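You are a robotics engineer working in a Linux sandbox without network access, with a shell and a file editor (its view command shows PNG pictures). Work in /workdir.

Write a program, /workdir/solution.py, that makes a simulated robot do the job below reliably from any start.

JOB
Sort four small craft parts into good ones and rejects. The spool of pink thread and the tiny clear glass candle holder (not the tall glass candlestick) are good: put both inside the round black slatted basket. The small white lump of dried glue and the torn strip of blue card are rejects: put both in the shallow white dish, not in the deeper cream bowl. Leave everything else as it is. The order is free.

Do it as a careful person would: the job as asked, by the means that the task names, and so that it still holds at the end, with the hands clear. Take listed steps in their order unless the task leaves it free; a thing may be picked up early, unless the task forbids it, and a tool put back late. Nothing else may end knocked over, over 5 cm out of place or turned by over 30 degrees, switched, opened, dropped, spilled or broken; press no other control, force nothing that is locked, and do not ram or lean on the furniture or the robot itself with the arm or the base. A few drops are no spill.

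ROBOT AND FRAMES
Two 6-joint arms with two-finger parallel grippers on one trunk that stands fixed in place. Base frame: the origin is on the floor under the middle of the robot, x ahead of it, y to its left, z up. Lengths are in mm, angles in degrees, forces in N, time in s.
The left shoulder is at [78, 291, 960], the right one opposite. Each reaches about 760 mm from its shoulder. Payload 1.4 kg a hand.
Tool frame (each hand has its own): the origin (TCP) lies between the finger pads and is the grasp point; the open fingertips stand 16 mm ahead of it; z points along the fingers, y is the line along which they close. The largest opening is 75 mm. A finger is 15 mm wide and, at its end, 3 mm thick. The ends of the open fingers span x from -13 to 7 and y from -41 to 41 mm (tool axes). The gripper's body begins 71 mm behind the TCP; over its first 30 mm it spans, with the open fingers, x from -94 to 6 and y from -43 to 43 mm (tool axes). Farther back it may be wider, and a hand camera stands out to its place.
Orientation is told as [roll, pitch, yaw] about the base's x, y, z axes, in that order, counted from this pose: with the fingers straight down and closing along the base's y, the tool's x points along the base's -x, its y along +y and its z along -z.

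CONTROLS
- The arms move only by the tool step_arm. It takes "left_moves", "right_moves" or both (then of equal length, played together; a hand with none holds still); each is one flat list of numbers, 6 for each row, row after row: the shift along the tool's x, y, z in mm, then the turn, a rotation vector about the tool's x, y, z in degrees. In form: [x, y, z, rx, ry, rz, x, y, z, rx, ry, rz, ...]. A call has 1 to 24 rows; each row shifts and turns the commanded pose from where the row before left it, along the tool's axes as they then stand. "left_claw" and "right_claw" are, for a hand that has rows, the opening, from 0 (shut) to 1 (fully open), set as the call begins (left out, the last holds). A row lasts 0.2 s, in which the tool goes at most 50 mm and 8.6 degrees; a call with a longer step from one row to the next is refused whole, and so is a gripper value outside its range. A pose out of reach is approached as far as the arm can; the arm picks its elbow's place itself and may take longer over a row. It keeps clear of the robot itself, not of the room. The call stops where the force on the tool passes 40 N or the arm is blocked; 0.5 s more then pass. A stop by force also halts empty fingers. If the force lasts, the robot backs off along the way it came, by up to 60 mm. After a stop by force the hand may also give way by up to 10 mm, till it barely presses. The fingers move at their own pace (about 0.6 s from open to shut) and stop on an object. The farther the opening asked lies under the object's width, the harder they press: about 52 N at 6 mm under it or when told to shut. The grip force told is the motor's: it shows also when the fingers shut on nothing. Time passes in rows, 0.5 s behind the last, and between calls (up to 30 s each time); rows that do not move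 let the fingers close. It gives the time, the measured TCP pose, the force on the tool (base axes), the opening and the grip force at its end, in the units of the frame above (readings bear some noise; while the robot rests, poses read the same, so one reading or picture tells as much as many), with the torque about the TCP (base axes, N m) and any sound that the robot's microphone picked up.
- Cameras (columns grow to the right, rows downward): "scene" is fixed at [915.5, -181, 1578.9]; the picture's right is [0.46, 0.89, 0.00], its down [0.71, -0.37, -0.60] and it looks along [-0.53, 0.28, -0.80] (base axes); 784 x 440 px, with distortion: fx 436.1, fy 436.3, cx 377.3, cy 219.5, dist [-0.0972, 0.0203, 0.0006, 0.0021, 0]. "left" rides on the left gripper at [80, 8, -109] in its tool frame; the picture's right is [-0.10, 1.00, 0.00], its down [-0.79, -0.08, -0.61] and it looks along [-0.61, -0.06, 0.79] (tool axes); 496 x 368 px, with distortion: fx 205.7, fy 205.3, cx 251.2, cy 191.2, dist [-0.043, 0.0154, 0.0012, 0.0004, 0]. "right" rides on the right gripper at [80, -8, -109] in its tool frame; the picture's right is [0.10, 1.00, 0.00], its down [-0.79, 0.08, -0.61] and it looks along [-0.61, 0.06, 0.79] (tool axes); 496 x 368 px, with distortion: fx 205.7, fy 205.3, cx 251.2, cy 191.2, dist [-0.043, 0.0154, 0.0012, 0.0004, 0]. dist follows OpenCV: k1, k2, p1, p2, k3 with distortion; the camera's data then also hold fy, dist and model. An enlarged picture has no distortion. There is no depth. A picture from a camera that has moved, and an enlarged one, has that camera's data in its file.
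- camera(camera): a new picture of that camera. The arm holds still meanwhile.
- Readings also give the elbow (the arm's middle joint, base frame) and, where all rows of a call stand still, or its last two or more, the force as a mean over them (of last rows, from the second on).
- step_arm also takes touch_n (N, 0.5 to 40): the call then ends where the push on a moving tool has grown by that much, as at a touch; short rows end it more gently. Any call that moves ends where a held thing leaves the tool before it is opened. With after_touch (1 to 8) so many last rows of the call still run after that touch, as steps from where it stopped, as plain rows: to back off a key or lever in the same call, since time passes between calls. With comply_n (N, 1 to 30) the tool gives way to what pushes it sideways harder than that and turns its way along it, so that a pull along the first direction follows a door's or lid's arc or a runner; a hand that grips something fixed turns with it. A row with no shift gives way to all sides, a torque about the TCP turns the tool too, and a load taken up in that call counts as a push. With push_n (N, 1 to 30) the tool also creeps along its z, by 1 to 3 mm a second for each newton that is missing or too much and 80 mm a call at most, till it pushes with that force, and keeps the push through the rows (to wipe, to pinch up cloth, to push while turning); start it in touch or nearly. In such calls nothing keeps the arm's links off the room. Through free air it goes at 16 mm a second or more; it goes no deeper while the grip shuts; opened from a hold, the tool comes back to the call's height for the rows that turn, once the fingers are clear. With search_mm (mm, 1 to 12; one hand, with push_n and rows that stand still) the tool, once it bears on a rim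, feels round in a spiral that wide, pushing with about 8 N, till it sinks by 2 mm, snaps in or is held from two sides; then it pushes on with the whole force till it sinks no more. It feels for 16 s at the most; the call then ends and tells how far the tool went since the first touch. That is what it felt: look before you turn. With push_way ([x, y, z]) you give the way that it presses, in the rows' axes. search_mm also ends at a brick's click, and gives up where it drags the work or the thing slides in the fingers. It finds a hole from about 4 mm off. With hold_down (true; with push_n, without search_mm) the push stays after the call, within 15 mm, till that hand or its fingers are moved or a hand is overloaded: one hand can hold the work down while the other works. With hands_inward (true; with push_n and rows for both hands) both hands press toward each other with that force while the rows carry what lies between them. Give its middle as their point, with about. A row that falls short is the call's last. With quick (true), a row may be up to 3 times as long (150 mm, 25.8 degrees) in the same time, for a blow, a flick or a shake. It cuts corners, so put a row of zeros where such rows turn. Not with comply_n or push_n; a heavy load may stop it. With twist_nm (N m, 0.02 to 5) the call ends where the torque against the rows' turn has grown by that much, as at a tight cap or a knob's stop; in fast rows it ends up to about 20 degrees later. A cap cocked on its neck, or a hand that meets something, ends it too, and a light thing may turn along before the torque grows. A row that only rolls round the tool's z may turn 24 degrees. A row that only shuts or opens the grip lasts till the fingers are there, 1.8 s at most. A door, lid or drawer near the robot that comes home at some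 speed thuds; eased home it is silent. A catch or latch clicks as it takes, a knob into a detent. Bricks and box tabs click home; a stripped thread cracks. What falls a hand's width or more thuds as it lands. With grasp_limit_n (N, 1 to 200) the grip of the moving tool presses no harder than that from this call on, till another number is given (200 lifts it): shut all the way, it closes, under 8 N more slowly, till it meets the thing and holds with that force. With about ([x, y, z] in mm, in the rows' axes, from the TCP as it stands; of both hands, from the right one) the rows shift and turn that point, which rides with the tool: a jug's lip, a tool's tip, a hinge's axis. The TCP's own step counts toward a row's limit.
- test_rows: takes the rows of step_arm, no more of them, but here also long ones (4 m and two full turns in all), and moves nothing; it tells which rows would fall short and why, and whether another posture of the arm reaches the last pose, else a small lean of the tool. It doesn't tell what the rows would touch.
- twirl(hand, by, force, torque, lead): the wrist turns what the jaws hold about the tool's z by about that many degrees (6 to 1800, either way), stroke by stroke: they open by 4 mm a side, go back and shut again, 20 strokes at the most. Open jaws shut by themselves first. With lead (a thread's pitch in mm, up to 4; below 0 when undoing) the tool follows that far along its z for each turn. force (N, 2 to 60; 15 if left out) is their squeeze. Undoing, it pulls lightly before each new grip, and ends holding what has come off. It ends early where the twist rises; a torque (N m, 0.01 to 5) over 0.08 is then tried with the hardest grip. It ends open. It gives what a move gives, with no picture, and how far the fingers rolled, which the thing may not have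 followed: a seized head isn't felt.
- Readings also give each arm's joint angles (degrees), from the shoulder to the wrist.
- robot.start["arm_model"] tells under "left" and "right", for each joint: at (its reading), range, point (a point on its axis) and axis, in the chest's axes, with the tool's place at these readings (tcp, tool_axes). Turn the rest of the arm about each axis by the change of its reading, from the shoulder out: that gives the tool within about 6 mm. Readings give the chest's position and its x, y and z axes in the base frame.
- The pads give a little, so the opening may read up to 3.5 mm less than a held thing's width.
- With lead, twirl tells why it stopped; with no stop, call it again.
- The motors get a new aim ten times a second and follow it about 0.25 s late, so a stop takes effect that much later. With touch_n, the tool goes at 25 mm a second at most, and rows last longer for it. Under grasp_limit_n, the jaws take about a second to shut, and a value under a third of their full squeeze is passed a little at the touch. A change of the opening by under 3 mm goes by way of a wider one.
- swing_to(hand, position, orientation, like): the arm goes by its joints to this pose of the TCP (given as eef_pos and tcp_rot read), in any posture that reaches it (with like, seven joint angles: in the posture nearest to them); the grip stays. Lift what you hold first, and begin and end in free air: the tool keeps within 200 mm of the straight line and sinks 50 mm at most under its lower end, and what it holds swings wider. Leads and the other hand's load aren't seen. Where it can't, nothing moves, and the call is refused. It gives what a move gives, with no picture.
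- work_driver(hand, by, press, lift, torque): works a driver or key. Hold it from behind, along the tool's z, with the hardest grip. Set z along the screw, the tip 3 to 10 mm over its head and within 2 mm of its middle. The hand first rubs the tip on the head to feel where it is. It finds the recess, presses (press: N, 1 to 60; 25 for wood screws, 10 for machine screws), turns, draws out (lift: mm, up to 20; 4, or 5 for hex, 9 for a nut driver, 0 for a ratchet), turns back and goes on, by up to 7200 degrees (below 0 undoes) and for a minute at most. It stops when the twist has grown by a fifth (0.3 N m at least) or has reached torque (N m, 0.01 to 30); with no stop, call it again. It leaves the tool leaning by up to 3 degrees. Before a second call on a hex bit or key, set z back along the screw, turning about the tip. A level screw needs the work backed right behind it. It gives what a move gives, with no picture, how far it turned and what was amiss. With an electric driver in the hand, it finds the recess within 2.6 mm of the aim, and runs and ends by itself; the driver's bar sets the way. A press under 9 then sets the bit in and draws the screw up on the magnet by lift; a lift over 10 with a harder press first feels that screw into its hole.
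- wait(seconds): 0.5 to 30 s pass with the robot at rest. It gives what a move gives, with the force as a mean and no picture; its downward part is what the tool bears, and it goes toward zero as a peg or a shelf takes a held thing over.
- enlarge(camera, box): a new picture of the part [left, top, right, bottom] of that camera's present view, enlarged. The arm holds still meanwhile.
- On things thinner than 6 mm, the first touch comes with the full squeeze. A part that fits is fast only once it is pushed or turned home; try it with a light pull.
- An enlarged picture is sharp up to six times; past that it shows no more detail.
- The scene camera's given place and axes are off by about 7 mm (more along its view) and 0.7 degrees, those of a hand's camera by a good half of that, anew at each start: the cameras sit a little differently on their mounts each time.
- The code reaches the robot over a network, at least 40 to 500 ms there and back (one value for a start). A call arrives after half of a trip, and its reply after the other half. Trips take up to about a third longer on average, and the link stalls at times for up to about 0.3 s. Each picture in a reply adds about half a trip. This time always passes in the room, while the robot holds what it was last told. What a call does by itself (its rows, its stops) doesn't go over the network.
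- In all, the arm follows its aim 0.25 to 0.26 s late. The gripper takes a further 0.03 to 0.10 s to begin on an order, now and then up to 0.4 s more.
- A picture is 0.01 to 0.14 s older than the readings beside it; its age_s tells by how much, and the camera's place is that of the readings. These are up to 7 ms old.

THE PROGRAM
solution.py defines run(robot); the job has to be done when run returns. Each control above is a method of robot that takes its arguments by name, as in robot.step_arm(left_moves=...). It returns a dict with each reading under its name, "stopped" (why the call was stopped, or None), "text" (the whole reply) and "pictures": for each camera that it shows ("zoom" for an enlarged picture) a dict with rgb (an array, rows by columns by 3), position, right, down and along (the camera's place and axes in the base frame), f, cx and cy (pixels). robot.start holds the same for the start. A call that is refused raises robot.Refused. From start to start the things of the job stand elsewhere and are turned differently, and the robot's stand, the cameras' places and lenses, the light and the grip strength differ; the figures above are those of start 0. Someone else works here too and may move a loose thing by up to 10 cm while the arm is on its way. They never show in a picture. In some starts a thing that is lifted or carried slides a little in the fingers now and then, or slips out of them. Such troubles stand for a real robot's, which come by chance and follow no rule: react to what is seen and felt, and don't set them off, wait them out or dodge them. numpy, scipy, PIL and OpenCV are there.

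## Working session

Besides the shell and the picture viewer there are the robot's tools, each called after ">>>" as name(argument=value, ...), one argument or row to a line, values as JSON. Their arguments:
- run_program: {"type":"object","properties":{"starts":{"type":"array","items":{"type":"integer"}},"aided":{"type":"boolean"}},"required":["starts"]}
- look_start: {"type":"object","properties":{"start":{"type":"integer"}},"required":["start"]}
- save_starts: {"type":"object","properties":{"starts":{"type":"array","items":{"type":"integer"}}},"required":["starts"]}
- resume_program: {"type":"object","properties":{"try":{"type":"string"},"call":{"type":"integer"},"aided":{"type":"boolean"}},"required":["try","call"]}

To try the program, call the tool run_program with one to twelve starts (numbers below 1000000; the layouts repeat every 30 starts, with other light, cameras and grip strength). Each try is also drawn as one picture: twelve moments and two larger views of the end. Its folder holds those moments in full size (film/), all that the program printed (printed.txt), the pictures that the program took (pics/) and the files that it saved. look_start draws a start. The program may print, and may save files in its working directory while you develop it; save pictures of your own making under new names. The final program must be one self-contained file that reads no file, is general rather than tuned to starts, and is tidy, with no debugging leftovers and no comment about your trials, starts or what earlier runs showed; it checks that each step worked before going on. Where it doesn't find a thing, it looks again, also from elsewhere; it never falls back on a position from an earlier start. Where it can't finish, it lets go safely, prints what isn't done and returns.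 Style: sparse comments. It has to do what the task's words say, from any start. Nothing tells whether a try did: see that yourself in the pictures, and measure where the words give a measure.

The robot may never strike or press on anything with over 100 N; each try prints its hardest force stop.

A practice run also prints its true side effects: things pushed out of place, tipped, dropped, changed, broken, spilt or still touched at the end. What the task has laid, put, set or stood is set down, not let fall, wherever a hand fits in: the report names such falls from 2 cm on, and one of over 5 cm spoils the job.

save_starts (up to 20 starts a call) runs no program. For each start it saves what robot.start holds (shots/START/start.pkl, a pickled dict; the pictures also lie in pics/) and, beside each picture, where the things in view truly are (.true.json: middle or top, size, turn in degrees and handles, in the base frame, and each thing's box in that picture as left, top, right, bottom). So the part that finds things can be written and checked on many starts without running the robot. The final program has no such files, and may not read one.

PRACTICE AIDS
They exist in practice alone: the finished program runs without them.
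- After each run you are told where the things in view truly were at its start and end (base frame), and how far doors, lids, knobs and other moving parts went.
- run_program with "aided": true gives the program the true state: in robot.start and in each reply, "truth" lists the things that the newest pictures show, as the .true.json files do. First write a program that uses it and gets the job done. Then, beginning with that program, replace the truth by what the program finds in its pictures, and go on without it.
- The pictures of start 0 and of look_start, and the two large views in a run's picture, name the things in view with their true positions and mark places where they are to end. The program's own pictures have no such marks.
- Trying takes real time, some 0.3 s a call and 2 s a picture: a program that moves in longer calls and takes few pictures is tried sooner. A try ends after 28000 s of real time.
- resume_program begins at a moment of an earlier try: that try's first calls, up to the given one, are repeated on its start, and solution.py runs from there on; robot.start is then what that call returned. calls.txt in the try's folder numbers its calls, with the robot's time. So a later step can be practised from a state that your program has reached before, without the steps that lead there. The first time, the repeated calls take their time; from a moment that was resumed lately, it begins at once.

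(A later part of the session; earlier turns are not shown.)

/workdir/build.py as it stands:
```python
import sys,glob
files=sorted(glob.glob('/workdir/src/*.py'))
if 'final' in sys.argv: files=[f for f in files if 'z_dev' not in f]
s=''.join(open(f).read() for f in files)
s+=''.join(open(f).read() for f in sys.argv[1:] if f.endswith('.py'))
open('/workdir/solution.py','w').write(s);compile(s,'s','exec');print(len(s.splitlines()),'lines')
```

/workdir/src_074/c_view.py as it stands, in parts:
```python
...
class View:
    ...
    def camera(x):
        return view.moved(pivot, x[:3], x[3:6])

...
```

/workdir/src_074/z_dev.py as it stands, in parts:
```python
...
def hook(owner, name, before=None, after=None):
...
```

```bash
cd /workdir && cat src/e_plan.py src/b_arm.py; cat bb.sh
```

```text
def cheapest(cost, penalty):
    """The candidate with the least sum of both; the dear penalty is worked out only as far as needed."""
    best, least = None, np.inf
    order = np.argsort(cost)
    for start in range(0, len(order), 200):
        batch = order[start:start + 200]
        if cost[batch[0]] >= least:
            break
        total = cost[batch] + penalty(batch)
        if total.min() < least:
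            best, least = batch[total.argmin()], total.min()
    return best


def crowding(p, R, gap, obstacles, wanted):
    """Penalty for a hand that comes down to these poses with less room than wanted."""
    points = carried(p, R, hand_points(gap))
    room = np.min([clearance(points + lift * UP, obstacles) for lift in (0, 25)], axis=0)
    room = np.minimum(room, points[:, hand_points(gap)[:, 2] < -50, 2].min(1) - TABLE - 12)
    return np.where(room < 0.3 * wanted, np.inf, 25 * np.maximum(1 - room / wanted, 0) ** 2)


def plan_grasp(arm, part, obstacles, goal, failed=(), last=None):
    """Pose and opening with which to take the part, leaning as far as the reach to its goal calls for.

    It shuns the attitudes that have failed, and keeps to the last pose where it can. A card that is hemmed in or
    leans on a rim is taken near its free end.
    """
    outward = bearing(part.at - arm.base)
    distance = norm((goal.at - arm.base)[:2])
    far, shallow = ramp(distance, 590, 680), ramp(distance, 650, 690) * (len(failed) < 3)
    gaps = OPENING[part.kind] - np.array([0, 10])
    height, ahead = (np.interp(shallow, [0, 1], v) for v in GRIP_AT["glue" if part.lying else part.kind])
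    if goal.kind == "dish" or part.lying:
        freedom, ends = 50 if part.kind == "glue" else 30, [0, -23, 23] if part.kind == "card" else [0]
        skew, flip, tilt, lean, gap, end = grid(np.linspace(-1, 1, 11), [0, 180], np.arange(0, 51, 5),
                                                np.arange(-30, 31, 5), gaps, ends)
        heading, at = part.yaw + flip + freedom * skew, part.at + end[:, None] * level(part.yaw)
        cost = 4 * np.abs(skew) + 11 * skew ** 2 + 0.9 * np.abs(lean) + 0.15 * np.abs(tilt - 12 - 13 * far)
        cost += np.abs(end)
    else:
        swings, tilts, leans = np.arange(-100, 101, 10), np.arange(0, 61, 5), np.arange(-20, 21, 10)
        if norm((part.at - arm.base)[:2]) > 705:
            swings, tilts, leans = np.arange(-45, 46, 5), np.arange(40, 61, 2), np.arange(-40, 41, 5)
        swing, tilt, lean, gap, extra = grid(swings, tilts, leans, gaps, [0, 5])
        heading, ahead, at = outward + swing, ahead + extra[:, None], part.at
        cost = 0.6 * np.abs(lean) + 0.25 * np.abs(tilt - 22 - 23 * far) + 2 * extra
    cost += 0.04 * np.abs(wrap(heading - outward)) + 0.4 * (gaps[0] - gap)
    R = attitude(heading, tilt, lean)
    if last is not None:
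        cost += np.clip(norm(rotvec(R @ last[1].T)) - 3, 0, 10)
    cost += sum(5 * (norm(rotvec(R @ other.T)) < 14) for other in failed)
    p = at + height * UP - ahead * R[..., 2]
    x_up, y_up, z_up = R[:, 2].T
    lowest = p[:, 2] + 16 * z_up + np.minimum(7 * x_up, -5 * x_up) - (gap / 2 + 3) * np.abs(y_up)
    rise = np.maximum(part.at[2] + 1 - lowest, 0)
    p[:, 2] += rise
    cost[~arm.reaches(p, R, slack=1) | (rise > 8)] = np.inf
    cost += 8 * ~arm.reaches(p, R, slack=5)
    swept = np.vstack([finger_points(g, side) for g in np.arange(WIDTH[part.kind][0], gaps[0], 9) for side in (-1, 1)])

    def penalty(i):
        wide, slim = (crowding(p[i], R[i], g, obstacles, 11) for g in gaps)
        aligned = carried(part.at, turn(heading[i, None] * UP), part.shape)  # as the closing fingers turn it
        total = np.where(gap[i] == gaps[0], wide, slim) + 2 * np.maximum(6 - clearance(aligned, obstacles), 0)
        return np.where(clearance(carried(p[i], R[i], swept), obstacles) < 2, np.inf, total)

    best = cheapest(cost, penalty)
    return None if best is None else (p[best], R[best], gap[best])


def plan_stroke(arm, start, shifts, obstacles):
    """Pose and shift with which the shut fingertips go from one of the starts along the shift that belongs to it."""
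    way, side, tilt, lean = grid(range(len(start)), np.arange(-180, 180, 15), np.arange(0, 56, 5),
                                 np.arange(-30, 31, 10))
    shift = shifts[way.astype(int)]
    R = attitude(bearing(shift) + side, tilt, lean)
    p = start[way.astype(int)] - 16 * R[..., 2]
    cost = 0.1 * tilt + 0.2 * np.abs(lean) + 0.2 * np.abs(np.abs(side) - 90) + 0.3 * norm(p + shift - arm.base)
    cost[~(arm.reaches(p, R) & arm.reaches(p + shift, R))] = np.inf

    def penalty(i):
        stroke = np.hstack([carried(p[i] + s * shift[i], R[i], hand_points(0)) for s in np.linspace(0, 1, 7)])
        room = clearance(stroke, obstacles)
        return np.where(room < -8, np.inf, crowding(p[i], R[i], 0, obstacles, 11) + 0.5 * np.maximum(8 - room, 0) ** 2)

    best = cheapest(cost, penalty)
    return None if best is None else (p[best], R[best], shift[best])


def plan_shove(arm, part, obstacles, goal):
    """The stroke over the table that slides a hemmed-in part to where it can be gripped."""
    behind = part.shape[:, 0].max() + 15

    def frees(way):
        track = part.at + np.arange(-behind, SHOVE, 5)[:, None] * way
        if any(norm(track - o.at).min() < WALLS[o.kind][1][0] - 9 for o in obstacles if o.kind in WALLS):
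            return False
        ends = (Thing(part.kind, part.at + (SHOVE - lag) * way, part.yaw, part.lying) for lag in (25, 40))
        return all(clearance(end.points(), obstacles) > -7 and plan_grasp(arm, end, obstacles, goal) for end in ends)

    ways = np.array(list(filter(frees, level(part.yaw + np.arange(0, 360, 180 if part.kind == "card" else 30)))))
    return plan_stroke(arm, part.at - behind * ways + 5 * UP, SHOVE * ways, obstacles) if len(ways) else None


def plan_sweep(arm, dish, side, obstacles):
    """The stroke just over the rim of the dish that brings in what lies on it at that bearing."""
    rim, top = WALLS["dish"][1]
    ways = level(side)[None]
    return plan_stroke(arm, dish.at + (rim + 40) * ways + (top + 10) * UP, -64 * ways, obstacles)


def plan_fetch(arm, card, inward, obstacles):
    """The stroke that pushes the card broadside on, away from the edge of the table."""
    ways = level(card.yaw + 90)[None]
    ways *= np.sign(ways @ inward)
    return plan_stroke(arm, card.at - 26 * ways + 9 * UP, 52 * ways, obstacles)


def plan_release(arm, held, upright, gap, goal, obstacles, blocked, earlier=None):
    """The pose that sets the held points down in the container as low and as upright as the reach allows.

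    It shuns the blocked spots. Also gives the search's parameters; handed in as `earlier`, they are only refined.
    """
    outward = bearing(goal.at - arm.base)
    facing = bearing(upright[:, 1]) - 90
    rng = np.random.default_rng(0)
    middle, scales = ([-10, 0, 0, 5, 10], (1.0, 0.4, 0.15)) if earlier is None else (earlier, (0.12,))
    sorted_parts = [thing for thing in obstacles if thing is not goal and goal.holds(thing)]
    others = [thing for thing in obstacles if thing not in sorted_parts]
    fingers = np.vstack([finger_points(gap, -1), finger_points(gap, 1)])
    aside = 0 if sorted_parts else 12
    off_wall, apart = (9, 14) if goal.kind == "basket" else (6, 6)
    resting = goal.surface(goal.at) + (held @ upright[2]).mean() - (held @ upright[2]).min()
    plan = None
    for scale in scales:
        x = middle + scale * rng.normal(size=(6000, 5)) * [22, 22, 45, 14, 16]
        x[0], x[:, 4] = middle, np.maximum(x[:, 4], 0)
        out, left, swing, tilt, lift = x.T
        R = turn(tilt[:, None] * level(outward - 90)) @ turn((outward + swing - facing)[:, None] * UP) @ upright
        spot = goal.at + out[:, None] * level(outward) + left[:, None] * level(outward + 90)
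        p = spot - (R @ held.mean(0))
        points = carried(p, R, held)
        rise = (goal.surface(points) - points[..., 2]).max(1) + lift
        p, points = p + rise[:, None] * UP, points + rise[:, None, None] * UP
        fall = points[..., 2].mean(1) - resting
        sideways = np.abs(((spot - goal.at) * R[..., 1]).sum(1))
        cost = fall + 2 * np.maximum(fall - 35, 0) + 0.25 * np.abs(tilt) + 0.04 * np.abs(swing)
        cost += 0.8 * np.maximum(aside - sideways, 0) + 0.05 * np.hypot(out, left)
        cost += 0.4 * np.maximum(2 * aside - np.hypot(out, left), 0) * (goal.kind == "basket")
        cost += sum(0.7 * np.maximum(25 - norm((spot - other)[:, :2]), 0) for other in blocked)
        rim = WALLS[goal.kind][1][0] - norm((points - goal.at)[..., :2]).max(1)
        cost += 0.2 * np.maximum(14 - rim, 0) ** 2
        cost[~arm.reaches(p, R, slack=2) | (rim < 7)] = np.inf

        def penalty(i):
            inside = np.concatenate([points[i], carried(p[i], R[i], fingers)], axis=1)
            beside = np.clip(1 - clearance(inside, sorted_parts) / apart, 0, 2)
            return crowding(p[i], R[i], gap, others, off_wall) + 1.3 * apart * beside ** 2

        best = cheapest(cost, penalty)
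        if best is not None:
            middle, plan = x[best], (p[best], R[best], x[best])
    return plan


def route(arm, goal, body, obstacles, pace):
    """A path to the pose that keeps the given points of the hand over everything on the way."""
    path = [arm.commanded()] + arm.arc(arm.commanded(), goal, pace)
    points = carried(np.array([p for p, _ in path]), np.array([R for _, R in path]), body)
    lifts = np.maximum(TABLE + 60 - points[..., 2].min(1), 0)
    for _ in range(15):
        lifts += 8 * (clearance(points + lifts[:, None, None] * UP, obstacles) < 28)
    steps = np.arange(len(path))
    lifts = (lifts - 0.5 * pace * np.maximum(np.abs(steps[:, None] - steps) - 1, 0)).max(1)
    return [arm.above(p, R, lift) for (p, R), lift in zip(path, lifts)] + [goal]


class Arm:
    """One arm. Poses are given in the frame of the map; `shift` and `twist` lead there from the readings."""

    def __init__(self, robot, side):
        self.robot, self.side, self.state = robot, side, robot.start
        foot = robot.start["arm_model"][side]["point"][0]
        self.base = np.array(robot.start["chest position"]) + [foot[0], foot[1], 0]
        self.shift, self.twist = np.zeros(3), np.zeros(3)
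        self.aim, self.dropped = self.reading(), False

    def reading(self):
        R = Rotation.from_euler("xyz", self.state[self.side + "_tcp_rot"], degrees=True).as_matrix()
        return np.array(self.state[self.side + "_eef_pos"], float), R @ DOWN

    def pose(self):
        p, R = self.reading()
        return p + self.shift, turn(self.twist) @ R

    @property
    def gap(self):
        return self.state[self.side + "_finger_gap"]

    def as_read(self, p, R):
        return p - self.shift, turn(-self.twist) @ R

    def joints(self, p, R):
        """Swing, shoulder, elbow bend, wrist tilt, yaw and roll for a pose as read, and the arm's stretch."""
        x, y, z = R[..., 0], R[..., 1], R[..., 2]
        w = p - HAND_OFFSET * x - HAND * z - self.base
        swing = bearing(w)
        out, left = level(swing), level(swing + 90)
        tilt = np.arctan2((z * out).sum(-1), -z[..., 2])
        yaw = np.arcsin(np.clip((z * left).sum(-1), -1, 1))
        back = -np.cos(tilt)[..., None] * out - np.sin(tilt)[..., None] * UP
        roll = np.arctan2((y * back).sum(-1), (x * back).sum(-1))
        r = norm(w[..., :2]) - SHOULDER_OFFSET - WRIST * np.sin(tilt)
        h = w[..., 2] + WRIST * np.cos(tilt)
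        stretch = np.hypot(r, h)
        bend = np.arccos(np.clip((stretch ** 2 - UPPER_ARM ** 2 - FOREARM ** 2) / (2 * UPPER_ARM * FOREARM), -1, 1))
        shoulder = np.arctan2(r, h) - np.arctan2(FOREARM * np.sin(bend), UPPER_ARM + FOREARM * np.cos(bend))
        return np.stack([swing, *np.degrees([shoulder, bend, tilt, yaw, roll])], -1), stretch

    def forward(self, q):
        swing, shoulder, bend, tilt, yaw, roll = q
        a, b, c = np.radians([shoulder, shoulder + bend, 180 - tilt])
        r = SHOULDER_OFFSET + UPPER_ARM * np.sin(a) + FOREARM * np.sin(b) + WRIST * np.sin(c)
        h = UPPER_ARM * np.cos(a) + FOREARM * np.cos(b) + WRIST * np.cos(c)
        R = Rotation.from_euler("ZYX", [swing, -tilt, yaw], degrees=True).as_matrix() @ turn(roll * UP) @ DOWN
        return self.base + r * level(swing) + h * UP + R @ [HAND_OFFSET, 0, HAND], R

    def reaches(self, p, R, slack=3.0, bent=0.0):
        p, R = self.as_read(p, R)
        q, stretch = self.joints(p, R)
        pitch = 180 - ELBOW_ZERO - q[..., 1] - q[..., 2] - q[..., 3]
        camera = p + R @ CAMERA
        off_trunk = np.maximum(camera[..., 0] - TRUNK_FRONT, camera[..., 2] - TRUNK_TOP) > 2 * slack
        return ((stretch < 515.5 - slack - bent) & (q[..., 2] < 150) & (np.abs(pitch) < 87 - slack)
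                & (np.abs(q[..., 4]) < 80) & (np.abs(q[..., 5]) < 117 - slack) & off_trunk)

    def above(self, p, R, height):
        """The pose so much higher, tilted outward as far as the reach demands."""
        p = p + height * UP
        axis = level(bearing(p - self.base) - 90)
        for extra in np.arange(0, 40, 1.5):
            if self.reaches(p, turn(extra * axis) @ R, bent=min(height / 5, 5)):
                return p, turn(extra * axis) @ R
        while not self.reaches(p, R) and norm((p - self.base)[:2]) > 300:
            p = p - 5 * level(bearing(p - self.base))
        return p, R

    @staticmethod
    def line(start, end, pace):
        (p0, R0), (p1, R1) = start, end
        w = rotvec(R1 @ R0.T)
        n = int(max(norm(p1 - p0) / pace, norm(w) / 6)) + 1
        return [(p0 + (p1 - p0) * t, turn(w * t) @ R0) for t in np.arange(1, n + 1) / n]

    def arc(self, start, end, pace):
        q0, q1 = (self.joints(*self.as_read(*pose))[0] for pose in (start, end))
        n = int(1.3 * len(self.line(start, end, pace))) + 1
        poses = [self.forward(q0 + (q1 - q0) * t) for t in np.arange(1, n + 1) / n]
        return [(p + self.shift, turn(self.twist) @ R) for p, R in poses]

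    def step(self, poses, **options):
        """One call through the poses as read; false where it ended early."""
        rows = []
        for (p0, R0), (p1, R1) in zip([self.aim] + poses, poses):
            rows += [*(R0.T @ (p1 - p0)), *rotvec(R0.T @ R1)]
        self.state = self.robot.step_arm(**{self.side + "_moves": [float(v) for v in rows]}, **options)
        self.dropped |= "left the tool" in self.state["text"]
        ended = bool(self.state["stopped"]) or "out of reach" in self.state["text"]
        self.aim = self.reading() if ended or norm(poses[-1][0] - self.reading()[0]) > 35 else poses[-1]
        return not ended

    def play(self, path, **options):
        poses = [self.aim]
        for pose in path:
            poses += self.line(poses[-1], self.as_read(*pose), 45)
        return all(self.step(poses[i:i + 24], **options) for i in range(1, len(poses), 24))

    def commanded(self):
        return self.aim[0] + self.shift, turn(self.twist) @ self.aim[1]

    def move(self, p, R, pace=20, **options):
        return self.play(self.line(self.commanded(), (p, R), pace), **options)

    def steer(self, p, R, pace=8):
        """Moves to the pose, allowing for the way the soft joints trail their command at present."""
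        now, aim = self.pose(), self.commanded()
        lag, twist = aim[0] - now[0], rotvec(aim[1] @ now[1].T)
        target = p + lag * min(1, 22 / (norm(lag) + 1e-6)), turn(twist * min(1, 2 / (norm(twist) + 1e-6))) @ R
        for _ in range(20):
            if not self.reaches(*target, slack=0):
                target = target[0] - level(bearing(p - self.base)), target[1]
        return self.move(*target, pace=pace)

    def descend(self, p, R, heights, slack=9):
        """Comes down to the pose in stages; false if the hand is held up by more than the slack."""
        for height in heights:
            stage, tolerance = self.above(p, R, height), 2 if height == heights[-1] else 7
            for _ in range(2):
                if not self.steer(*stage):
                    return False
                miss = self.pose()[0] - stage[0]
                if max(norm(miss[:2]), miss[2]) < tolerance:
                    break
            if miss[2] > slack:
                return False
        return True

    def land(self):
        """Lowers the fingertips until the table stops them; gives how much higher it is than mapped."""
        p, R = self.commanded()
        for depth in range(4, 33, 4):
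            before = self.pose()[0][2]
            self.move(p - depth * UP, R, pace=4)
            now = self.pose()[0][2]
            if before - now < 1.5 and now - (p[2] - depth) > 7:
                break
        return carried(*self.pose(), hand_points(self.gap))[:, 2].min() - TABLE - 1

    def ease(self, top, widest=0.0):
        """Raises the hand gently to that height, or only as far as the fingers need to close to that opening."""
        for _ in range(9):
            if self.gap > widest and self.pose()[0][2] < top:
                p, R = self.commanded()
                self.move(p + 3.5 * UP, R, pace=2)
        self.rest()

    def squeeze(self, gap, widest, force):
        """Closes the fingers, easing them up while the table or its edge holds them wider; true if it did."""
        self.grip(gap, 7, grasp_limit_n=force)
        if held_back := self.gap > widest:
            self.ease(self.pose()[0][2] + 3.5, widest)
        return held_back

    def grip(self, gap, rows=1, **options):
        self.step([self.aim] * rows, **{self.side + "_claw": float(np.clip(gap / FULL_GAP, 0, 1))}, **options)

    def rest(self):
        self.step([self.aim])

    def tucked(self, swing=None):
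        swing = self.joints(*self.reading())[0][0] if swing is None else swing
        return self.base + 195 * level(swing) + 35 * UP, attitude(swing, 5)

    def park(self):
        """Folds the arm and swings it out to the side, clear of the table and of the scene camera's view."""
        folded, aside = self.tucked(), self.tucked(85 * np.sign(self.base[1]))
        self.play(self.arc(self.commanded(), folded, 35) + self.arc(folded, aside, 35))
python3 brief.py "$@" | sed -e 's/ over\( over\)*/ over*/g' -e 's/! not inside card none/!ni/g' -e 's/\( nudge#[0-9]*\)\( nudge#[0-9]*\)*/\1/g' -e 's/ tips [^!]* tilt [0-9]*//g' -e 's/ (array([^)]*), array([^)]*), array([^)]*))//' | cut -c1-700
```

```bash
cd /workdir && python3 build.py && cat runs/076_start5057/calls.txt | head -50; cat runs/076_start5057/printed.txt | head -20
```

```text
1592 lines
1 0.2 s camera
2 1.3 s enlarge
3 4.8 s enlarge
4 13.6 s step_arm
5 17.0 s step_arm
6 19.6 s step_arm
7 19.7 s camera
8 22.6 s step_arm
9 22.8 s camera
10 23.1 s enlarge
11 24.2 s step_arm
12 25.9 s step_arm
13 26.0 s camera
14 26.3 s enlarge
15 27.6 s step_arm
16 29.6 s step_arm
17 31.1 s step_arm
18 35.5 s step_arm
19 40.9 s step_arm
20 42.1 s step_arm
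21 42.2 s camera
22 43.0 s enlarge
23 43.2 s camera
24 43.8 s enlarge
25 44.4 s enlarge
26 46.2 s step_arm
27 48.2 s step_arm
28 49.6 s step_arm
29 55.1 s step_arm
30 56.9 s step_arm
31 57.0 s camera
32 57.4 s camera
33 57.7 s enlarge
34 62.9 s step_arm
35 68.3 s step_arm
36 69.5 s step_arm
37 69.6 s camera
38 70.3 s enlarge
39 70.5 s camera
40 71.2 s enlarge
41 71.7 s enlarge
42 73.6 s step_arm
43 75.4 s step_arm
44 76.8 s step_arm
45 82.2 s step_arm
46 84.1 s step_arm
47 84.3 s camera
48 84.6 s camera
49 84.9 s enlarge
50 89.9 s step_arm
Not done: the glass is not in the basket.
```

>>> run_program(
  starts=[5057,5055,5061],
  aided=true,
)

```text
start 5057: the program ran to its end; ended at 245 s after 151 calls; force stops 0; side effects: none; picture: runs/077_start5057/film.png
truly, at the start (base frame, mm): thread spool middle [493.0, -30.0, 771.0], turned -117.0 degrees; round slatted basket middle [727.0, -145.0, 788.0], turned 23.0 degrees; small glass candle holder middle [619.0, -28.0, 764.0], turned -84.0 degrees; dried glue wad middle [413.0, 2.0, 756.0], turned -92.0 degrees; trinket dish middle [462.0, 87.0, 762.0], turned -46.0 degrees; torn card scrap middle [548.0, -80.0, 759.0], turned 72.0 degrees; ring light middle [549.0, 286.0, 955.0], turned -45.0 degrees; eraser middle [589.0, -196.0, 756.0], turned -45.0 degrees; ring light key middle [528.0, 274.0, 772.0], slid to -0.0 (shut 0.0, open 2.0)
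truly, at the end (base frame, mm): thread spool middle [711.0, -150.0, 775.0], turned -135.0 degrees; round slatted basket middle [727.0, -145.0, 788.0], turned 23.0 degrees; small glass candle holder middle [754.0, -145.0, 768.0], turned -84.0 degrees; dried glue wad middle [456.0, 94.0, 767.0], turned -69.0 degrees; trinket dish middle [462.0, 87.0, 762.0], turned -46.0 degrees; torn card scrap middle [468.0, 80.0, 770.0], turned 44.0 degrees; glued vase middle [290.0, 613.0, 802.0], turned -45.0 degrees; glue dish middle [176.0, 719.0, 763.0], turned -26.0 degrees; shallow plastic tub middle [309.0, 633.0, 777.0], turned -28.0 degrees; silver glitter jar lid middle [168.0, 834.0, 866.0], turned -45.0 degrees; flat glue brush middle [22.0, 810.0, 756.0], turned -53.0 degrees; silver glitter jar middle [168.0, 834.0, 811.0], turned -45.0 degrees; glue bottle lid middle [95.0, 894.0, 861.0], turned 105.0 degrees; plastic offcut middle [93.0, 851.0, 751.0], turned -38.0 degrees; glue bottle middle [95.0, 894.0, 807.0], turned 105.0 degrees; tall glass candlestick middle [260.0, 861.0, 852.0], turned -35.0 degrees
truly, parts that move: ring light key slides from 0 (shut) to 2 (open) mm: -0 at the start, -0 to -0 on the way, -0 at the end

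start 5055: the program ran to its end; ended at 376 s after 217 calls; force stops 0; side effects: none; picture: runs/077_start5055/film.png
truly, at the start (base frame, mm): thread spool middle [570.0, -126.0, 771.0], turned 106.0 degrees; round slatted basket middle [700.0, -202.0, 788.0], turned 117.0 degrees; small glass candle holder middle [417.0, 13.0, 764.0], turned -118.0 degrees; dried glue wad middle [329.0, 29.0, 756.0], turned 161.0 degrees; trinket dish middle [564.0, 12.0, 762.0], turned -138.0 degrees; torn card scrap middle [347.0, -91.0, 759.0], turned 142.0 degrees; ring light middle [549.0, 215.0, 955.0], turned -45.0 degrees; ring light key middle [528.0, 203.0, 772.0], slid to -0.0 (shut 0.0, open 2.0); eraser middle [589.0, -267.0, 756.0], turned -45.0 degrees
truly, at the end (base frame, mm): thread spool middle [693.0, -205.0, 775.0], turned 92.0 degrees; round slatted basket middle [700.0, -202.0, 788.0], turned 117.0 degrees; small glass candle holder middle [735.0, -206.0, 768.0], turned -145.0 degrees; dried glue wad middle [564.0, 27.0, 764.0], turned 15.0 degrees; trinket dish middle [563.0, 12.0, 762.0], turned -137.0 degrees; torn card scrap middle [574.0, 1.0, 768.0], turned -155.0 degrees; glued vase middle [290.0, 542.0, 802.0], turned -45.0 degrees; shallow plastic tub middle [309.0, 562.0, 777.0], turned -28.0 degrees
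truly, parts that move: ring light key slides from 0 (shut) to 2 (open) mm: -0 at the start, -0 to -0 on the way, -0 at the end

start 5061: the program ran to its end; ended at 299 s after 159 calls; force stops 0; side effects: none; picture: runs/077_start5061/film.png
truly, at the start (base frame, mm): thread spool middle [661.0, 17.0, 771.0], turned 129.0 degrees; round slatted basket middle [744.0, -93.0, 788.0], turned -135.0 degrees; small glass candle holder middle [441.0, -10.0, 764.0], turned 145.0 degrees; dried glue wad middle [318.0, 147.0, 756.0], turned 169.0 degrees; trinket dish middle [464.0, 101.0, 762.0], turned -132.0 degrees; torn card scrap middle [513.0, -127.0, 759.0], turned -108.0 degrees; ring light middle [549.0, 286.0, 955.0], turned -45.0 degrees; ring light key middle [528.0, 274.0, 772.0], slid to -0.0 (shut 0.0, open 2.0); eraser middle [589.0, -196.0, 756.0], turned -45.0 degrees
truly, at the end (base frame, mm): thread spool middle [725.0, -101.0, 775.0], turned 117.0 degrees; round slatted basket middle [739.0, -94.0, 788.0], turned -135.0 degrees; small glass candle holder middle [766.0, -80.0, 768.0], turned 119.0 degrees; dried glue wad middle [443.0, 91.0, 768.0], turned 80.0 degrees; trinket dish middle [464.0, 101.0, 762.0], turned -132.0 degrees; torn card scrap middle [465.0, 101.0, 769.0], turned -81.0 degrees; glued vase middle [290.0, 613.0, 802.0], turned -45.0 degrees; glue dish middle [176.0, 719.0, 763.0], turned -26.0 degrees; shallow plastic tub middle [309.0, 633.0, 777.0], turned -28.0 degrees; silver glitter jar lid middle [168.0, 834.0, 866.0], turned -45.0 degrees; flat glue brush middle [22.0, 810.0, 756.0], turned -53.0 degrees; silver glitter jar middle [168.0, 834.0, 811.0], turned -45.0 degrees; glue bottle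 lid middle [95.0, 894.0, 861.0], turned 105.0 degrees; plastic offcut middle [93.0, 851.0, 751.0], turned -38.0 degrees
truly, parts that move: ring light key slides from 0 (shut) to 2 (open) mm: -0 at the start, -0 to -0 on the way, -0 at the end
```

```bash
cd /workdir && sh bb.sh 077; cat runs/077_start505*/printed.txt runs/077_start5061/printed.txt; ls runs/076_start5057/pics | head -30
```

```text
077_start5055 ! follow #18 hand ['basket 1.49 at [ 709. -196.] yaw 0 err [3.6 1.4]', 'dish 1.15 at [565.  15.] yaw 0 err [-3.6 -1.4]'] over* 
   GLASS s0.94(-2,-3) s0.95(-4,-3) g31.0 f1 f1 
   SPOOL s0.82(0,0) s0.77(0,-1) g26.2 f0 f0 
   CARD s0.88(0,0) s0.84(-2,0) ! fetch margin 8 (array([32., 41., -0.]), array([ 0. ,  0. , 99.4])) ! sweep True mv:card(3,4,0)#102 mv:card(4,6,0)#103 mv:card(4,4,0)#104 mv:card(5,6,0)#105 mv:card(4,4,0)#106 ! swept #109 s0.86(-2,0) s0.86(-3,0) L2.1 g17.2 f10 STOP#127left !putback#128 gap0.0 survey over* ! peer card True 
   GLUE s0.93(0,3) s0.89(0,3) L1.7 !eased#176 gap48.1 L1.0 g36.1 f4 f4 mv:wad(1,0,-6)#191 nudge#191 over* ! peer glue True over* ! peer card True over* ! peer glue True
077_start5057 
   GLASS s0.82(3,5) s0.82(5,6) mv:glass(-1,4,0)#18 g29.8 f10 f7 mv:glass(4,0,-4)#33 
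   SPOOL s0.81(0,0) s0.78(-1,-1) g27.1 f7 f3 
   CARD s0.85(0,0) s0.87(0,1) L1.3 !eased#90 gap23.0 L1.7 g17.0 f8 f8 
   GLUE s1.07(0,-1) s1.09(-1,-1) L-0.2 g37.7 f21 f21 mv:wad(-7,4,-17)#137
077_start5061 
   GLASS s0.90(-4,0) mv:glass(-35,54,0)#14 s0.62(-4,-3) s0.80(-6,0) s0.82(-6,0) g30.1 f29 f25 mv:basket(-3,3,0)#42 mv:glass(3,3,-11)#42 nudge#43 
   SPOOL s0.83(2,-2) s0.85(7,0) g26.4 f15 f16 mv:spool(1,-1,-8)#77 nudge#77 
   CARD s0.92(0,1) s0.90(0,0) L0.9 !eased#98 gap23.9 L0.7 g15.8 f9 STOP#104left !putback#105 gap0.0 
   GLUE s0.87(-2,4) s0.84(-3,3) L3.1 g36.0 f10 f11 mv:wad(1,1,-8)#139 over* ! peer card True
000_left.json
000_left.png
000_right.json
000_right.png
000_scene.json
000_scene.png
001_scene.json
001_scene.png
002_zoom.json
002_zoom.png
003_zoom.json
003_zoom.png
009_right.json
009_right.png
011_right.json
011_right.png
012_zoom.json
012_zoom.png
016_right.json
016_right.png
017_zoom.json
017_zoom.png
026_scene.json
026_scene.png
027_zoom.json
027_zoom.png
028_scene.json
028_scene.png
029_zoom.json
029_zoom.png
```

>>> resume_program(
  try="076_start5057",
  call=20,
  aided=true,
)

```text
start 5057: the program ran to its end; ended at 42 s after 0 calls; force stops 0; side effects: none; picture: runs/078_start5057/film.png
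truly, at the start (base frame, mm): thread spool middle [493.0, -30.0, 771.0], turned -117.0 degrees; round slatted basket middle [727.0, -145.0, 788.0], turned 23.0 degrees; small glass candle holder middle [619.0, -28.0, 764.0], turned -84.0 degrees; dried glue wad middle [413.0, 2.0, 756.0], turned -92.0 degrees; trinket dish middle [462.0, 87.0, 762.0], turned -46.0 degrees; torn card scrap middle [548.0, -80.0, 759.0], turned 72.0 degrees; ring light middle [549.0, 286.0, 955.0], turned -45.0 degrees; eraser middle [589.0, -196.0, 756.0], turned -45.0 degrees; ring light key middle [528.0, 274.0, 772.0], slid to -0.0 (shut 0.0, open 2.0)
truly, at the end (base frame, mm): thread spool middle [493.0, -30.0, 771.0], turned -117.0 degrees; round slatted basket middle [727.0, -145.0, 788.0], turned 23.0 degrees; small glass candle holder middle [713.0, -15.0, 764.0], turned -81.0 degrees; dried glue wad middle [413.0, 2.0, 756.0], turned -92.0 degrees; trinket dish middle [462.0, 87.0, 762.0], turned -46.0 degrees; torn card scrap middle [548.0, -80.0, 759.0], turned 72.0 degrees; glued vase middle [290.0, 613.0, 802.0], turned -45.0 degrees; glue dish middle [176.0, 719.0, 763.0], turned -26.0 degrees; shallow plastic tub middle [309.0, 633.0, 777.0], turned -28.0 degrees; silver glitter jar lid middle [168.0, 834.0, 866.0], turned -45.0 degrees; flat glue brush middle [22.0, 810.0, 756.0], turned -53.0 degrees; silver glitter jar middle [168.0, 834.0, 811.0], turned -45.0 degrees; glue bottle lid middle [95.0, 894.0, 861.0], turned 105.0 degrees; plastic offcut middle [93.0, 851.0, 751.0], turned -38.0 degrees; glue bottle middle [95.0, 894.0, 807.0], turned 105.0 degrees; tall glass candlestick middle [260.0, 861.0, 852.0], turned -35.0 degrees
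truly, parts that move: ring light key slides from 0 (shut) to 2 (open) mm: -0 at the start, -0 to -0 on the way, -0 at the end
Traceback (most recent call last):
  File "solution.py", line 1588, in run
    _run(Spy(robot))
    ~~~~^^^^^^^^^^^^
  File "solution.py", line 1437, in run
    job = Job(robot)
  File "solution.py", line 1523, in g
    r = f(*a, **k)
  File "solution.py", line 1000, in __init__
    self.inward, self.edge = find_edge(View(robot.start["pictures"]["scene"]))
                                            ~~~~~~~~~~~~~~~~~~~~~~~^^^^^^^^^
KeyError: 'scene'
```

```bash
cd /workdir && ls -t r_*.py; cat r_last.py; echo ------; cat r_rim.py; echo -----; cat src/z_dev.py; cat build.py
```

```text
r_drop2.py
r_drop.py
r_card.py
r_rim.py
r_probe.py
r_last.py
r_spool.py
r_glue.py
r_tip.py


_run2 = run
def run(robot):
    robot.start.setdefault('arm_model', {'right': {'point': [[60.0, -300.0, -40.9]]}, 'left': {'point': [[60.0, 300.0, -40.9]]}})
    def seed(r, job, robot):
        job.handled = set(GOALS); job.sorted = set(DONE); job.released = {}
    hook(Job, '__init__', None, seed)
    _run2(robot)
DONE = ['glass','spool','card']
------


_run2 = run
def run(robot):
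    robot.start.setdefault('arm_model', {'right': {'point': [[60.0, -300.0, -40.9]]}, 'left': {'point': [[60.0, 300.0, -40.9]]}})
    def seed(r, job, robot):
        job.handled = set(GOALS); job.sorted = set(DONE); job.released = {}
    hook(Job, '__init__', None, seed)
    _run2(robot)
DONE = ['glass', 'spool']
_pr = plan_release
USED = []
def plan_release(arm, held, upright, gap, goal, obstacles, blocked, earlier=None):
    r = _pr(arm, held, upright, gap, goal, obstacles, blocked, earlier)
    if JOB[0].kind != 'card' or r is None or USED: return r
    p, R, x = r
    R = turn((bearing(R[:, 1]) - bearing(upright[:, 1])) * UP) @ upright
    side = level(bearing(R[:, 1]) + ANGLE) * SIDE
    pts = held @ R.T
    p = goal.at + 43 * side - pts.mean(0) * [1, 1, 0] + (27 - pts[:, 2].min()) * UP
    return p, R, x
hook(Job, 'settle', lambda *a: USED.append(1))
_sort = Job.sort
Job.sort = lambda job, kind: True if kind == 'glue' and job.things.setdefault('glue', Thing('glue', [0, 900])) else _sort(job, kind)
Job.review = lambda job: None
SIDE, ANGLE = -1, 40
-----


import pickle, traceback, time as _time
np.set_printoptions(precision=1, suppress=True, linewidth=220, legacy='1.25')
NAMES = dict(spool='thread spool', glass='small glass candle holder', glue='dried glue wad', card='torn card scrap', dish='trinket dish', basket='round slatted basket')
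TRUTH, VIEWS, JOB = {}, [], []
_print = print


def print(*a):
    if str(a[0]).startswith(('Not done', 'Stopped', 'The ')): _print(*a)
    _print(*a, file=_LOG, flush=True)


class Spy:
    def __init__(s, robot):
        s.r, s.start, s.Refused, s.n = robot, robot.start, robot.Refused, 0
        s.take(robot.start)

    def take(s, reply):
        for t in reply.get('truth', []):
            old = TRUTH.get(t['name'])
            held = JOB and JOB[0].load is not None and t['name'] == NAMES.get(JOB[0].kind)
            if old and 'centre' in t and norm(np.array(t['centre']) - old['centre']) > 4 and not held:
                print('  MOVED', t['name'], old['centre'], t['centre'], 'call', s.n)
            elif old and t['name'] in (NAMES['dish'], NAMES['basket'], 'ring light') and (t['centre'] != old['centre'] or t['tilt'] > 1):
                print('  NUDGE', t['name'], np.array(t['centre']) - old['centre'], 'yaw', t['yaw'] - old['yaw'], 'tilt', t['tilt'], 'call', s.n)
            TRUTH[t['name']] = t
        if reply.get('stopped'):
            print('  STOP call', s.n, reply['stopped'])
        if 'out of reach' in reply.get('text', ''):
            print('  SHORT call', s.n, [l for l in reply['text'].splitlines() if 'out of reach' in l][0][60:300], reply.get('right_joint angles'))
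        return reply

    def __getattr__(s, name):
        def call(**kw):
            s.n += 1
            return s.take(getattr(s.r, name)(**kw))
        return call


def offset():
    job = JOB[0]
    d = [(job.things[k].at - TRUTH[NAMES[k]]['centre']) * [1, 1, 0] for k in WALLS if k in job.things and NAMES[k] in TRUTH]
    return np.zeros(3) if not d else min(d, key=norm) if norm(d[0] - d[-1]) > 12 else np.mean(d, 0)


def show(part):
    if part is None: return 'none'
    t = TRUTH.get(NAMES[part.kind]); s = '%s %.2f at %s yaw %d%s' % (part.kind, part.score, part.at[:2].round(), part.yaw, ' lying' * part.lying)
    if t:
        s += ' err %s' % (part.at - t['centre'] - offset())[:2]
        if part.kind in ('card', 'glue'): s += ' eyaw %d' % wrap(part.yaw - t['yaw'] - 110 * (part.kind == 'glue'), 180)
    return s


def state(tag):
    job = JOB[0]; a = job.arm; q, Q = a.pose(); st = a.state; t = TRUTH.get(NAMES.get(job.kind))
    tips = carried(q, Q, np.vstack([finger_points(a.gap, 1), finger_points(a.gap, -1)]))[:, 2].min() - TABLE
    print('  %-7s #%d' % (tag, job.robot.n), 'tips %.1f' % tips, 'cmd', a.commanded()[0] - q, 'F', np.array(st['right_wrist_force']), 'gap', a.gap, st['right_grip_force'],
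          *(('obj(tool)', (t['centre'] + offset() - q) @ Q, 'z', t['centre'][2], 'tilt', t['tilt']) if t else ()))


def keep(tag, view, kind):
    job = JOB[0]
    if any(v['view']['rgb'] is view.rgb for v in VIEWS[-3:]): return
    d = dict(view.__dict__); d['clear'] = np.uint8(d['clear'])
    VIEWS.append(dict(view=d, tag=tag, truth=copy.deepcopy(TRUTH), offset=offset(), args=(kind,), kind=job.kind, held=job.load is not None, sorted=set(job.sorted),
                      things={k: (t.at.copy(), t.yaw, t.lying, t.score) for k, t in job.things.items()}, call=job.robot.n, pose=job.arm.pose(), gap=job.arm.gap))


def hook(owner, name, before=None, after=None):
    get, put = (owner.get, owner.__setitem__) if isinstance(owner, dict) else (lambda n: getattr(owner, n), lambda n, v: setattr(owner, n, v))
    f = get(name)
    def g(*a, **k):
        if before: before(*a, **k)
        r = f(*a, **k)
        if after: after(r, *a, **k)
        return r
    put(name, g)


def _pick(job, kind):
    job.kind = kind; print('PICK', kind, job.arm.state['time'], show(job.things[kind]))
def _plan(r, arm, part, *a):
    if r is None: print('! no grasp plan', show(part))
    else:
        q = arm.joints(*r[:2])[0]; print('  plan tilt %d yaw %d roll %d gap %d r %d' % (q[3], q[4], q[5], r[2], norm((part.at - arm.base)[:2])), 'skew %d' % wrap(bearing(r[1][:, 1]) - 90 - part.yaw, 180))
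def _spot(r, job, kind):
    print('  spot' if r else '! lost', show(job.things.get(kind)), '(close %s)' % LAST[0])
LAST = ['']
def _match(r, view, guess, *a):
    if view.f[0] > 300 and view.position[2] < 1200: LAST[0] = '%.2f' % r.score; keep('close', view, guess.kind)
def _look(r, job):
    keep('hand', r[0], None); print('  look #%d' % job.robot.n, r[1], 'twist', job.arm.twist, 'shift', job.arm.shift - offset(), 'mounts', len(job.mounts))
def _sight(r, job, view, kind, spots):
    keep('sight', view, kind)
    for p in r: print('  sight', show(p))
def _inside(r, view, kind, c):
    keep('inside', view, kind); print('  inside' if r else '! not inside', kind, show(r))
def _follow(r, job, view, *a, **k):
    if r and not k and job.robot.n > 1: print('! follow #%d' % job.robot.n, 'scene' if view.position[2] > 1200 else 'hand', [show(job.things[k]) for k in WALLS if k in job.things])

G = globals()
hook(Job, 'pick', _pick, lambda r, *a: state('picked' if r else '! failed'))
hook(G, 'plan_grasp', None, _plan)
hook(G, 'plan_release', None, lambda r, arm, held, up, gap, goal, *a: print('  fall %d' % (carried(r[0], r[1], held)[:, 2].mean() - goal.surface(goal.at) - (held @ up[2]).mean() + (held @ up[2]).min()), r[2]) if r else print('! no release plan'))
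hook(G, 'match_part', None, _match)
hook(G, 'find_inside', None, _inside)
hook(G, 'overhang', None, lambda r, *a: print('! share %.2f' % r[0]) if r[0] > 0.01 else None)
hook(Arm, 'ease', None, lambda r, a, top, *w: w or state('! flap'))
hook(Job, 'spot', None, _spot)
hook(Job, 'look', None, _look)
hook(Job, 'sight', None, _sight)
hook(Job, 'follow', None, _follow)
hook(Job, 'survey', lambda job, kinds: print('SURVEY', list(kinds)))
hook(Job, 'look_over', lambda job, t: print('OVER', t))
hook(Job, 'peer', None, lambda r, job, kind: print('! peer', kind, r))
hook(Job, 'settle', None, lambda r, job, goal: state('settled'))
hook(Job, 'shove', None, lambda r, job, *a: state('! shoved'))
hook(G, 'plan_shove', None, lambda r, arm, part, *a: print('! shove plan', r and (r[2], r[0] + 16 * r[1][:, 2] - part.at, arm.joints(*r[:2])[0][3:])))
hook(Job, 'sweep', lambda job, k: (setattr(job, 'kind', 'card'), print('! sweep', k is not None)), lambda r, job, *a: state('! swept'))
hook(G, 'plan_sweep', None, lambda r, arm, *a: print('  sweep plan', r and (r[2], arm.joints(*r[:2])[0][3:])))
hook(Arm, 'steer', None, lambda r, a, p, R, **k: k.get('pace') == 4 and state('stroke'))
hook(G, 'plan_fetch', None, lambda r, arm, card, *a: print('! fetch margin %d' % JOB[0].margin(card), r and (r[2], arm.joints(*r[:2])[0][3:])))
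hook(Job, 'lift', lambda job, part: print('  margin %d' % job.margin(part)))
hook(Job, 'put_back', lambda job: state('! putback'))
hook(Job, 'lower', None, lambda r, *a: state('lowered' if r else '! notlowered'))
hook(Arm, 'grip', None, lambda r, a, gap, *x, **k: gap < 9.5 and state('shut'))
hook(Arm, 'squeeze', None, lambda r, a, *g: r and state('! eased'))
hook(Arm, 'land', None, lambda r, a: (setattr(a, 'n0', getattr(a, 'n0', 0) + 1), state('landed')))
hook(Arm, 'steer', None, lambda r, a, p, R, **k: JOB[0].load is not None and print('    steer #%d' % a.robot.n, 'miss', a.pose()[0] - p, 'z %.0f' % (p[2] - TABLE), 'cmd', a.commanded()[0] - a.pose()[0], 'F', np.array(a.state['right_wrist_force']), 'room %.1f' % clearance(carried(*a.pose(), hand_points(a.gap)), [JOB[0].things[GOALS[JOB[0].kind]]])))
hook(Arm, 'descend', None, lambda r, a, p, R, h, *x: r or state('! heldup %s' % (h,)))
hook(Job, '__init__', None, lambda r, job, robot: (JOB.append(job), setattr(job, 'kind', None)))
_run = run


def run(robot):
    global _LOG
    _LOG = open('dev.txt', 'w')
    try:
        _run(Spy(robot))
    except Exception:
        traceback.print_exc(file=__import__('sys').stdout); print(traceback.format_exc())
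    pickle.dump(VIEWS, open('views.pkl', 'wb'))
    print('end cpu %d' % _time.process_time())
import sys,glob
files=sorted(glob.glob('/workdir/src/*.py'))
if 'final' in sys.argv: files=[f for f in files if 'z_dev' not in f]
s=''.join(open(f).read() for f in files)
s+=''.join(open(f).read() for f in sys.argv[1:] if f.endswith('.py'))
open('/workdir/solution.py','w').write(s);compile(s,'s','exec');print(len(s.splitlines()),'lines')
```

```bash
cd /workdir && grep -n "def white_balance" -A14 src/c_view.py; cat > r_far.py <<'EOF'


_run2 = run
def run(robot):
    robot.start.setdefault('arm_model', {'right': {'point': [[60.0, -300.0, -40.9]]}, 'left': {'point': [[60.0, 300.0, -40.9]]}})
    robot.start['pictures'] = {'scene': robot.camera(camera='scene')['pictures']['scene']}
    def seed(r, job, robot):
        job.gains['right'] = np.ones(3)
    hook(Job, '__init__', None, seed)
    _run2(robot)
EOF
python3 build.py r_far.py
```

```text
1602 lines
```

>>> resume_program(
  try="076_start5057",
  call=20,
  aided=true,
)

```text
start 5057: the program ran to its end; ended at 618 s after 341 calls; force stops 0; side effects: none; picture: runs/079_start5057/film.png
truly, at the start (base frame, mm): thread spool middle [493.0, -30.0, 771.0], turned -117.0 degrees; round slatted basket middle [727.0, -145.0, 788.0], turned 23.0 degrees; small glass candle holder middle [619.0, -28.0, 764.0], turned -84.0 degrees; dried glue wad middle [413.0, 2.0, 756.0], turned -92.0 degrees; trinket dish middle [462.0, 87.0, 762.0], turned -46.0 degrees; torn card scrap middle [548.0, -80.0, 759.0], turned 72.0 degrees; ring light middle [549.0, 286.0, 955.0], turned -45.0 degrees; eraser middle [589.0, -196.0, 756.0], turned -45.0 degrees; ring light key middle [528.0, 274.0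, 772.0], slid to -0.0 (shut 0.0, open 2.0)
truly, at the end (base frame, mm): thread spool middle [754.0, -150.0, 775.0], turned -135.0 degrees; round slatted basket middle [727.0, -145.0, 788.0], turned 23.0 degrees; small glass candle holder middle [753.0, -42.0, 764.0], turned -58.0 degrees; dried glue wad middle [465.0, 75.0, 766.0], turned -66.0 degrees; trinket dish middle [462.0, 87.0, 762.0], turned -46.0 degrees; torn card scrap middle [458.0, 93.0, 770.0], turned 43.0 degrees; glued vase middle [290.0, 613.0, 802.0], turned -45.0 degrees; glue dish middle [176.0, 719.0, 763.0], turned -26.0 degrees; shallow plastic tub middle [309.0, 633.0, 777.0], turned -28.0 degrees; silver glitter jar lid middle [168.0, 834.0, 866.0], turned -45.0 degrees; flat glue brush middle [22.0, 810.0, 756.0], turned -53.0 degrees; silver glitter jar middle [168.0, 834.0, 811.0], turned -45.0 degrees; glue bottle lid middle [95.0, 894.0, 861.0], turned 105.0 degrees; plastic offcut middle [93.0, 851.0, 751.0], turned -38.0 degrees; glue bottle middle [95.0, 894.0, 807.0], turned 105.0 degrees; tall glass candlestick middle [260.0, 861.0, 852.0], turned -35.0 degrees
truly, parts that move: ring light key slides from 0 (shut) to 2 (open) mm: -0 at the start, -0 to -0 on the way, -0 at the end
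Not done: the glass is not in the basket.
```

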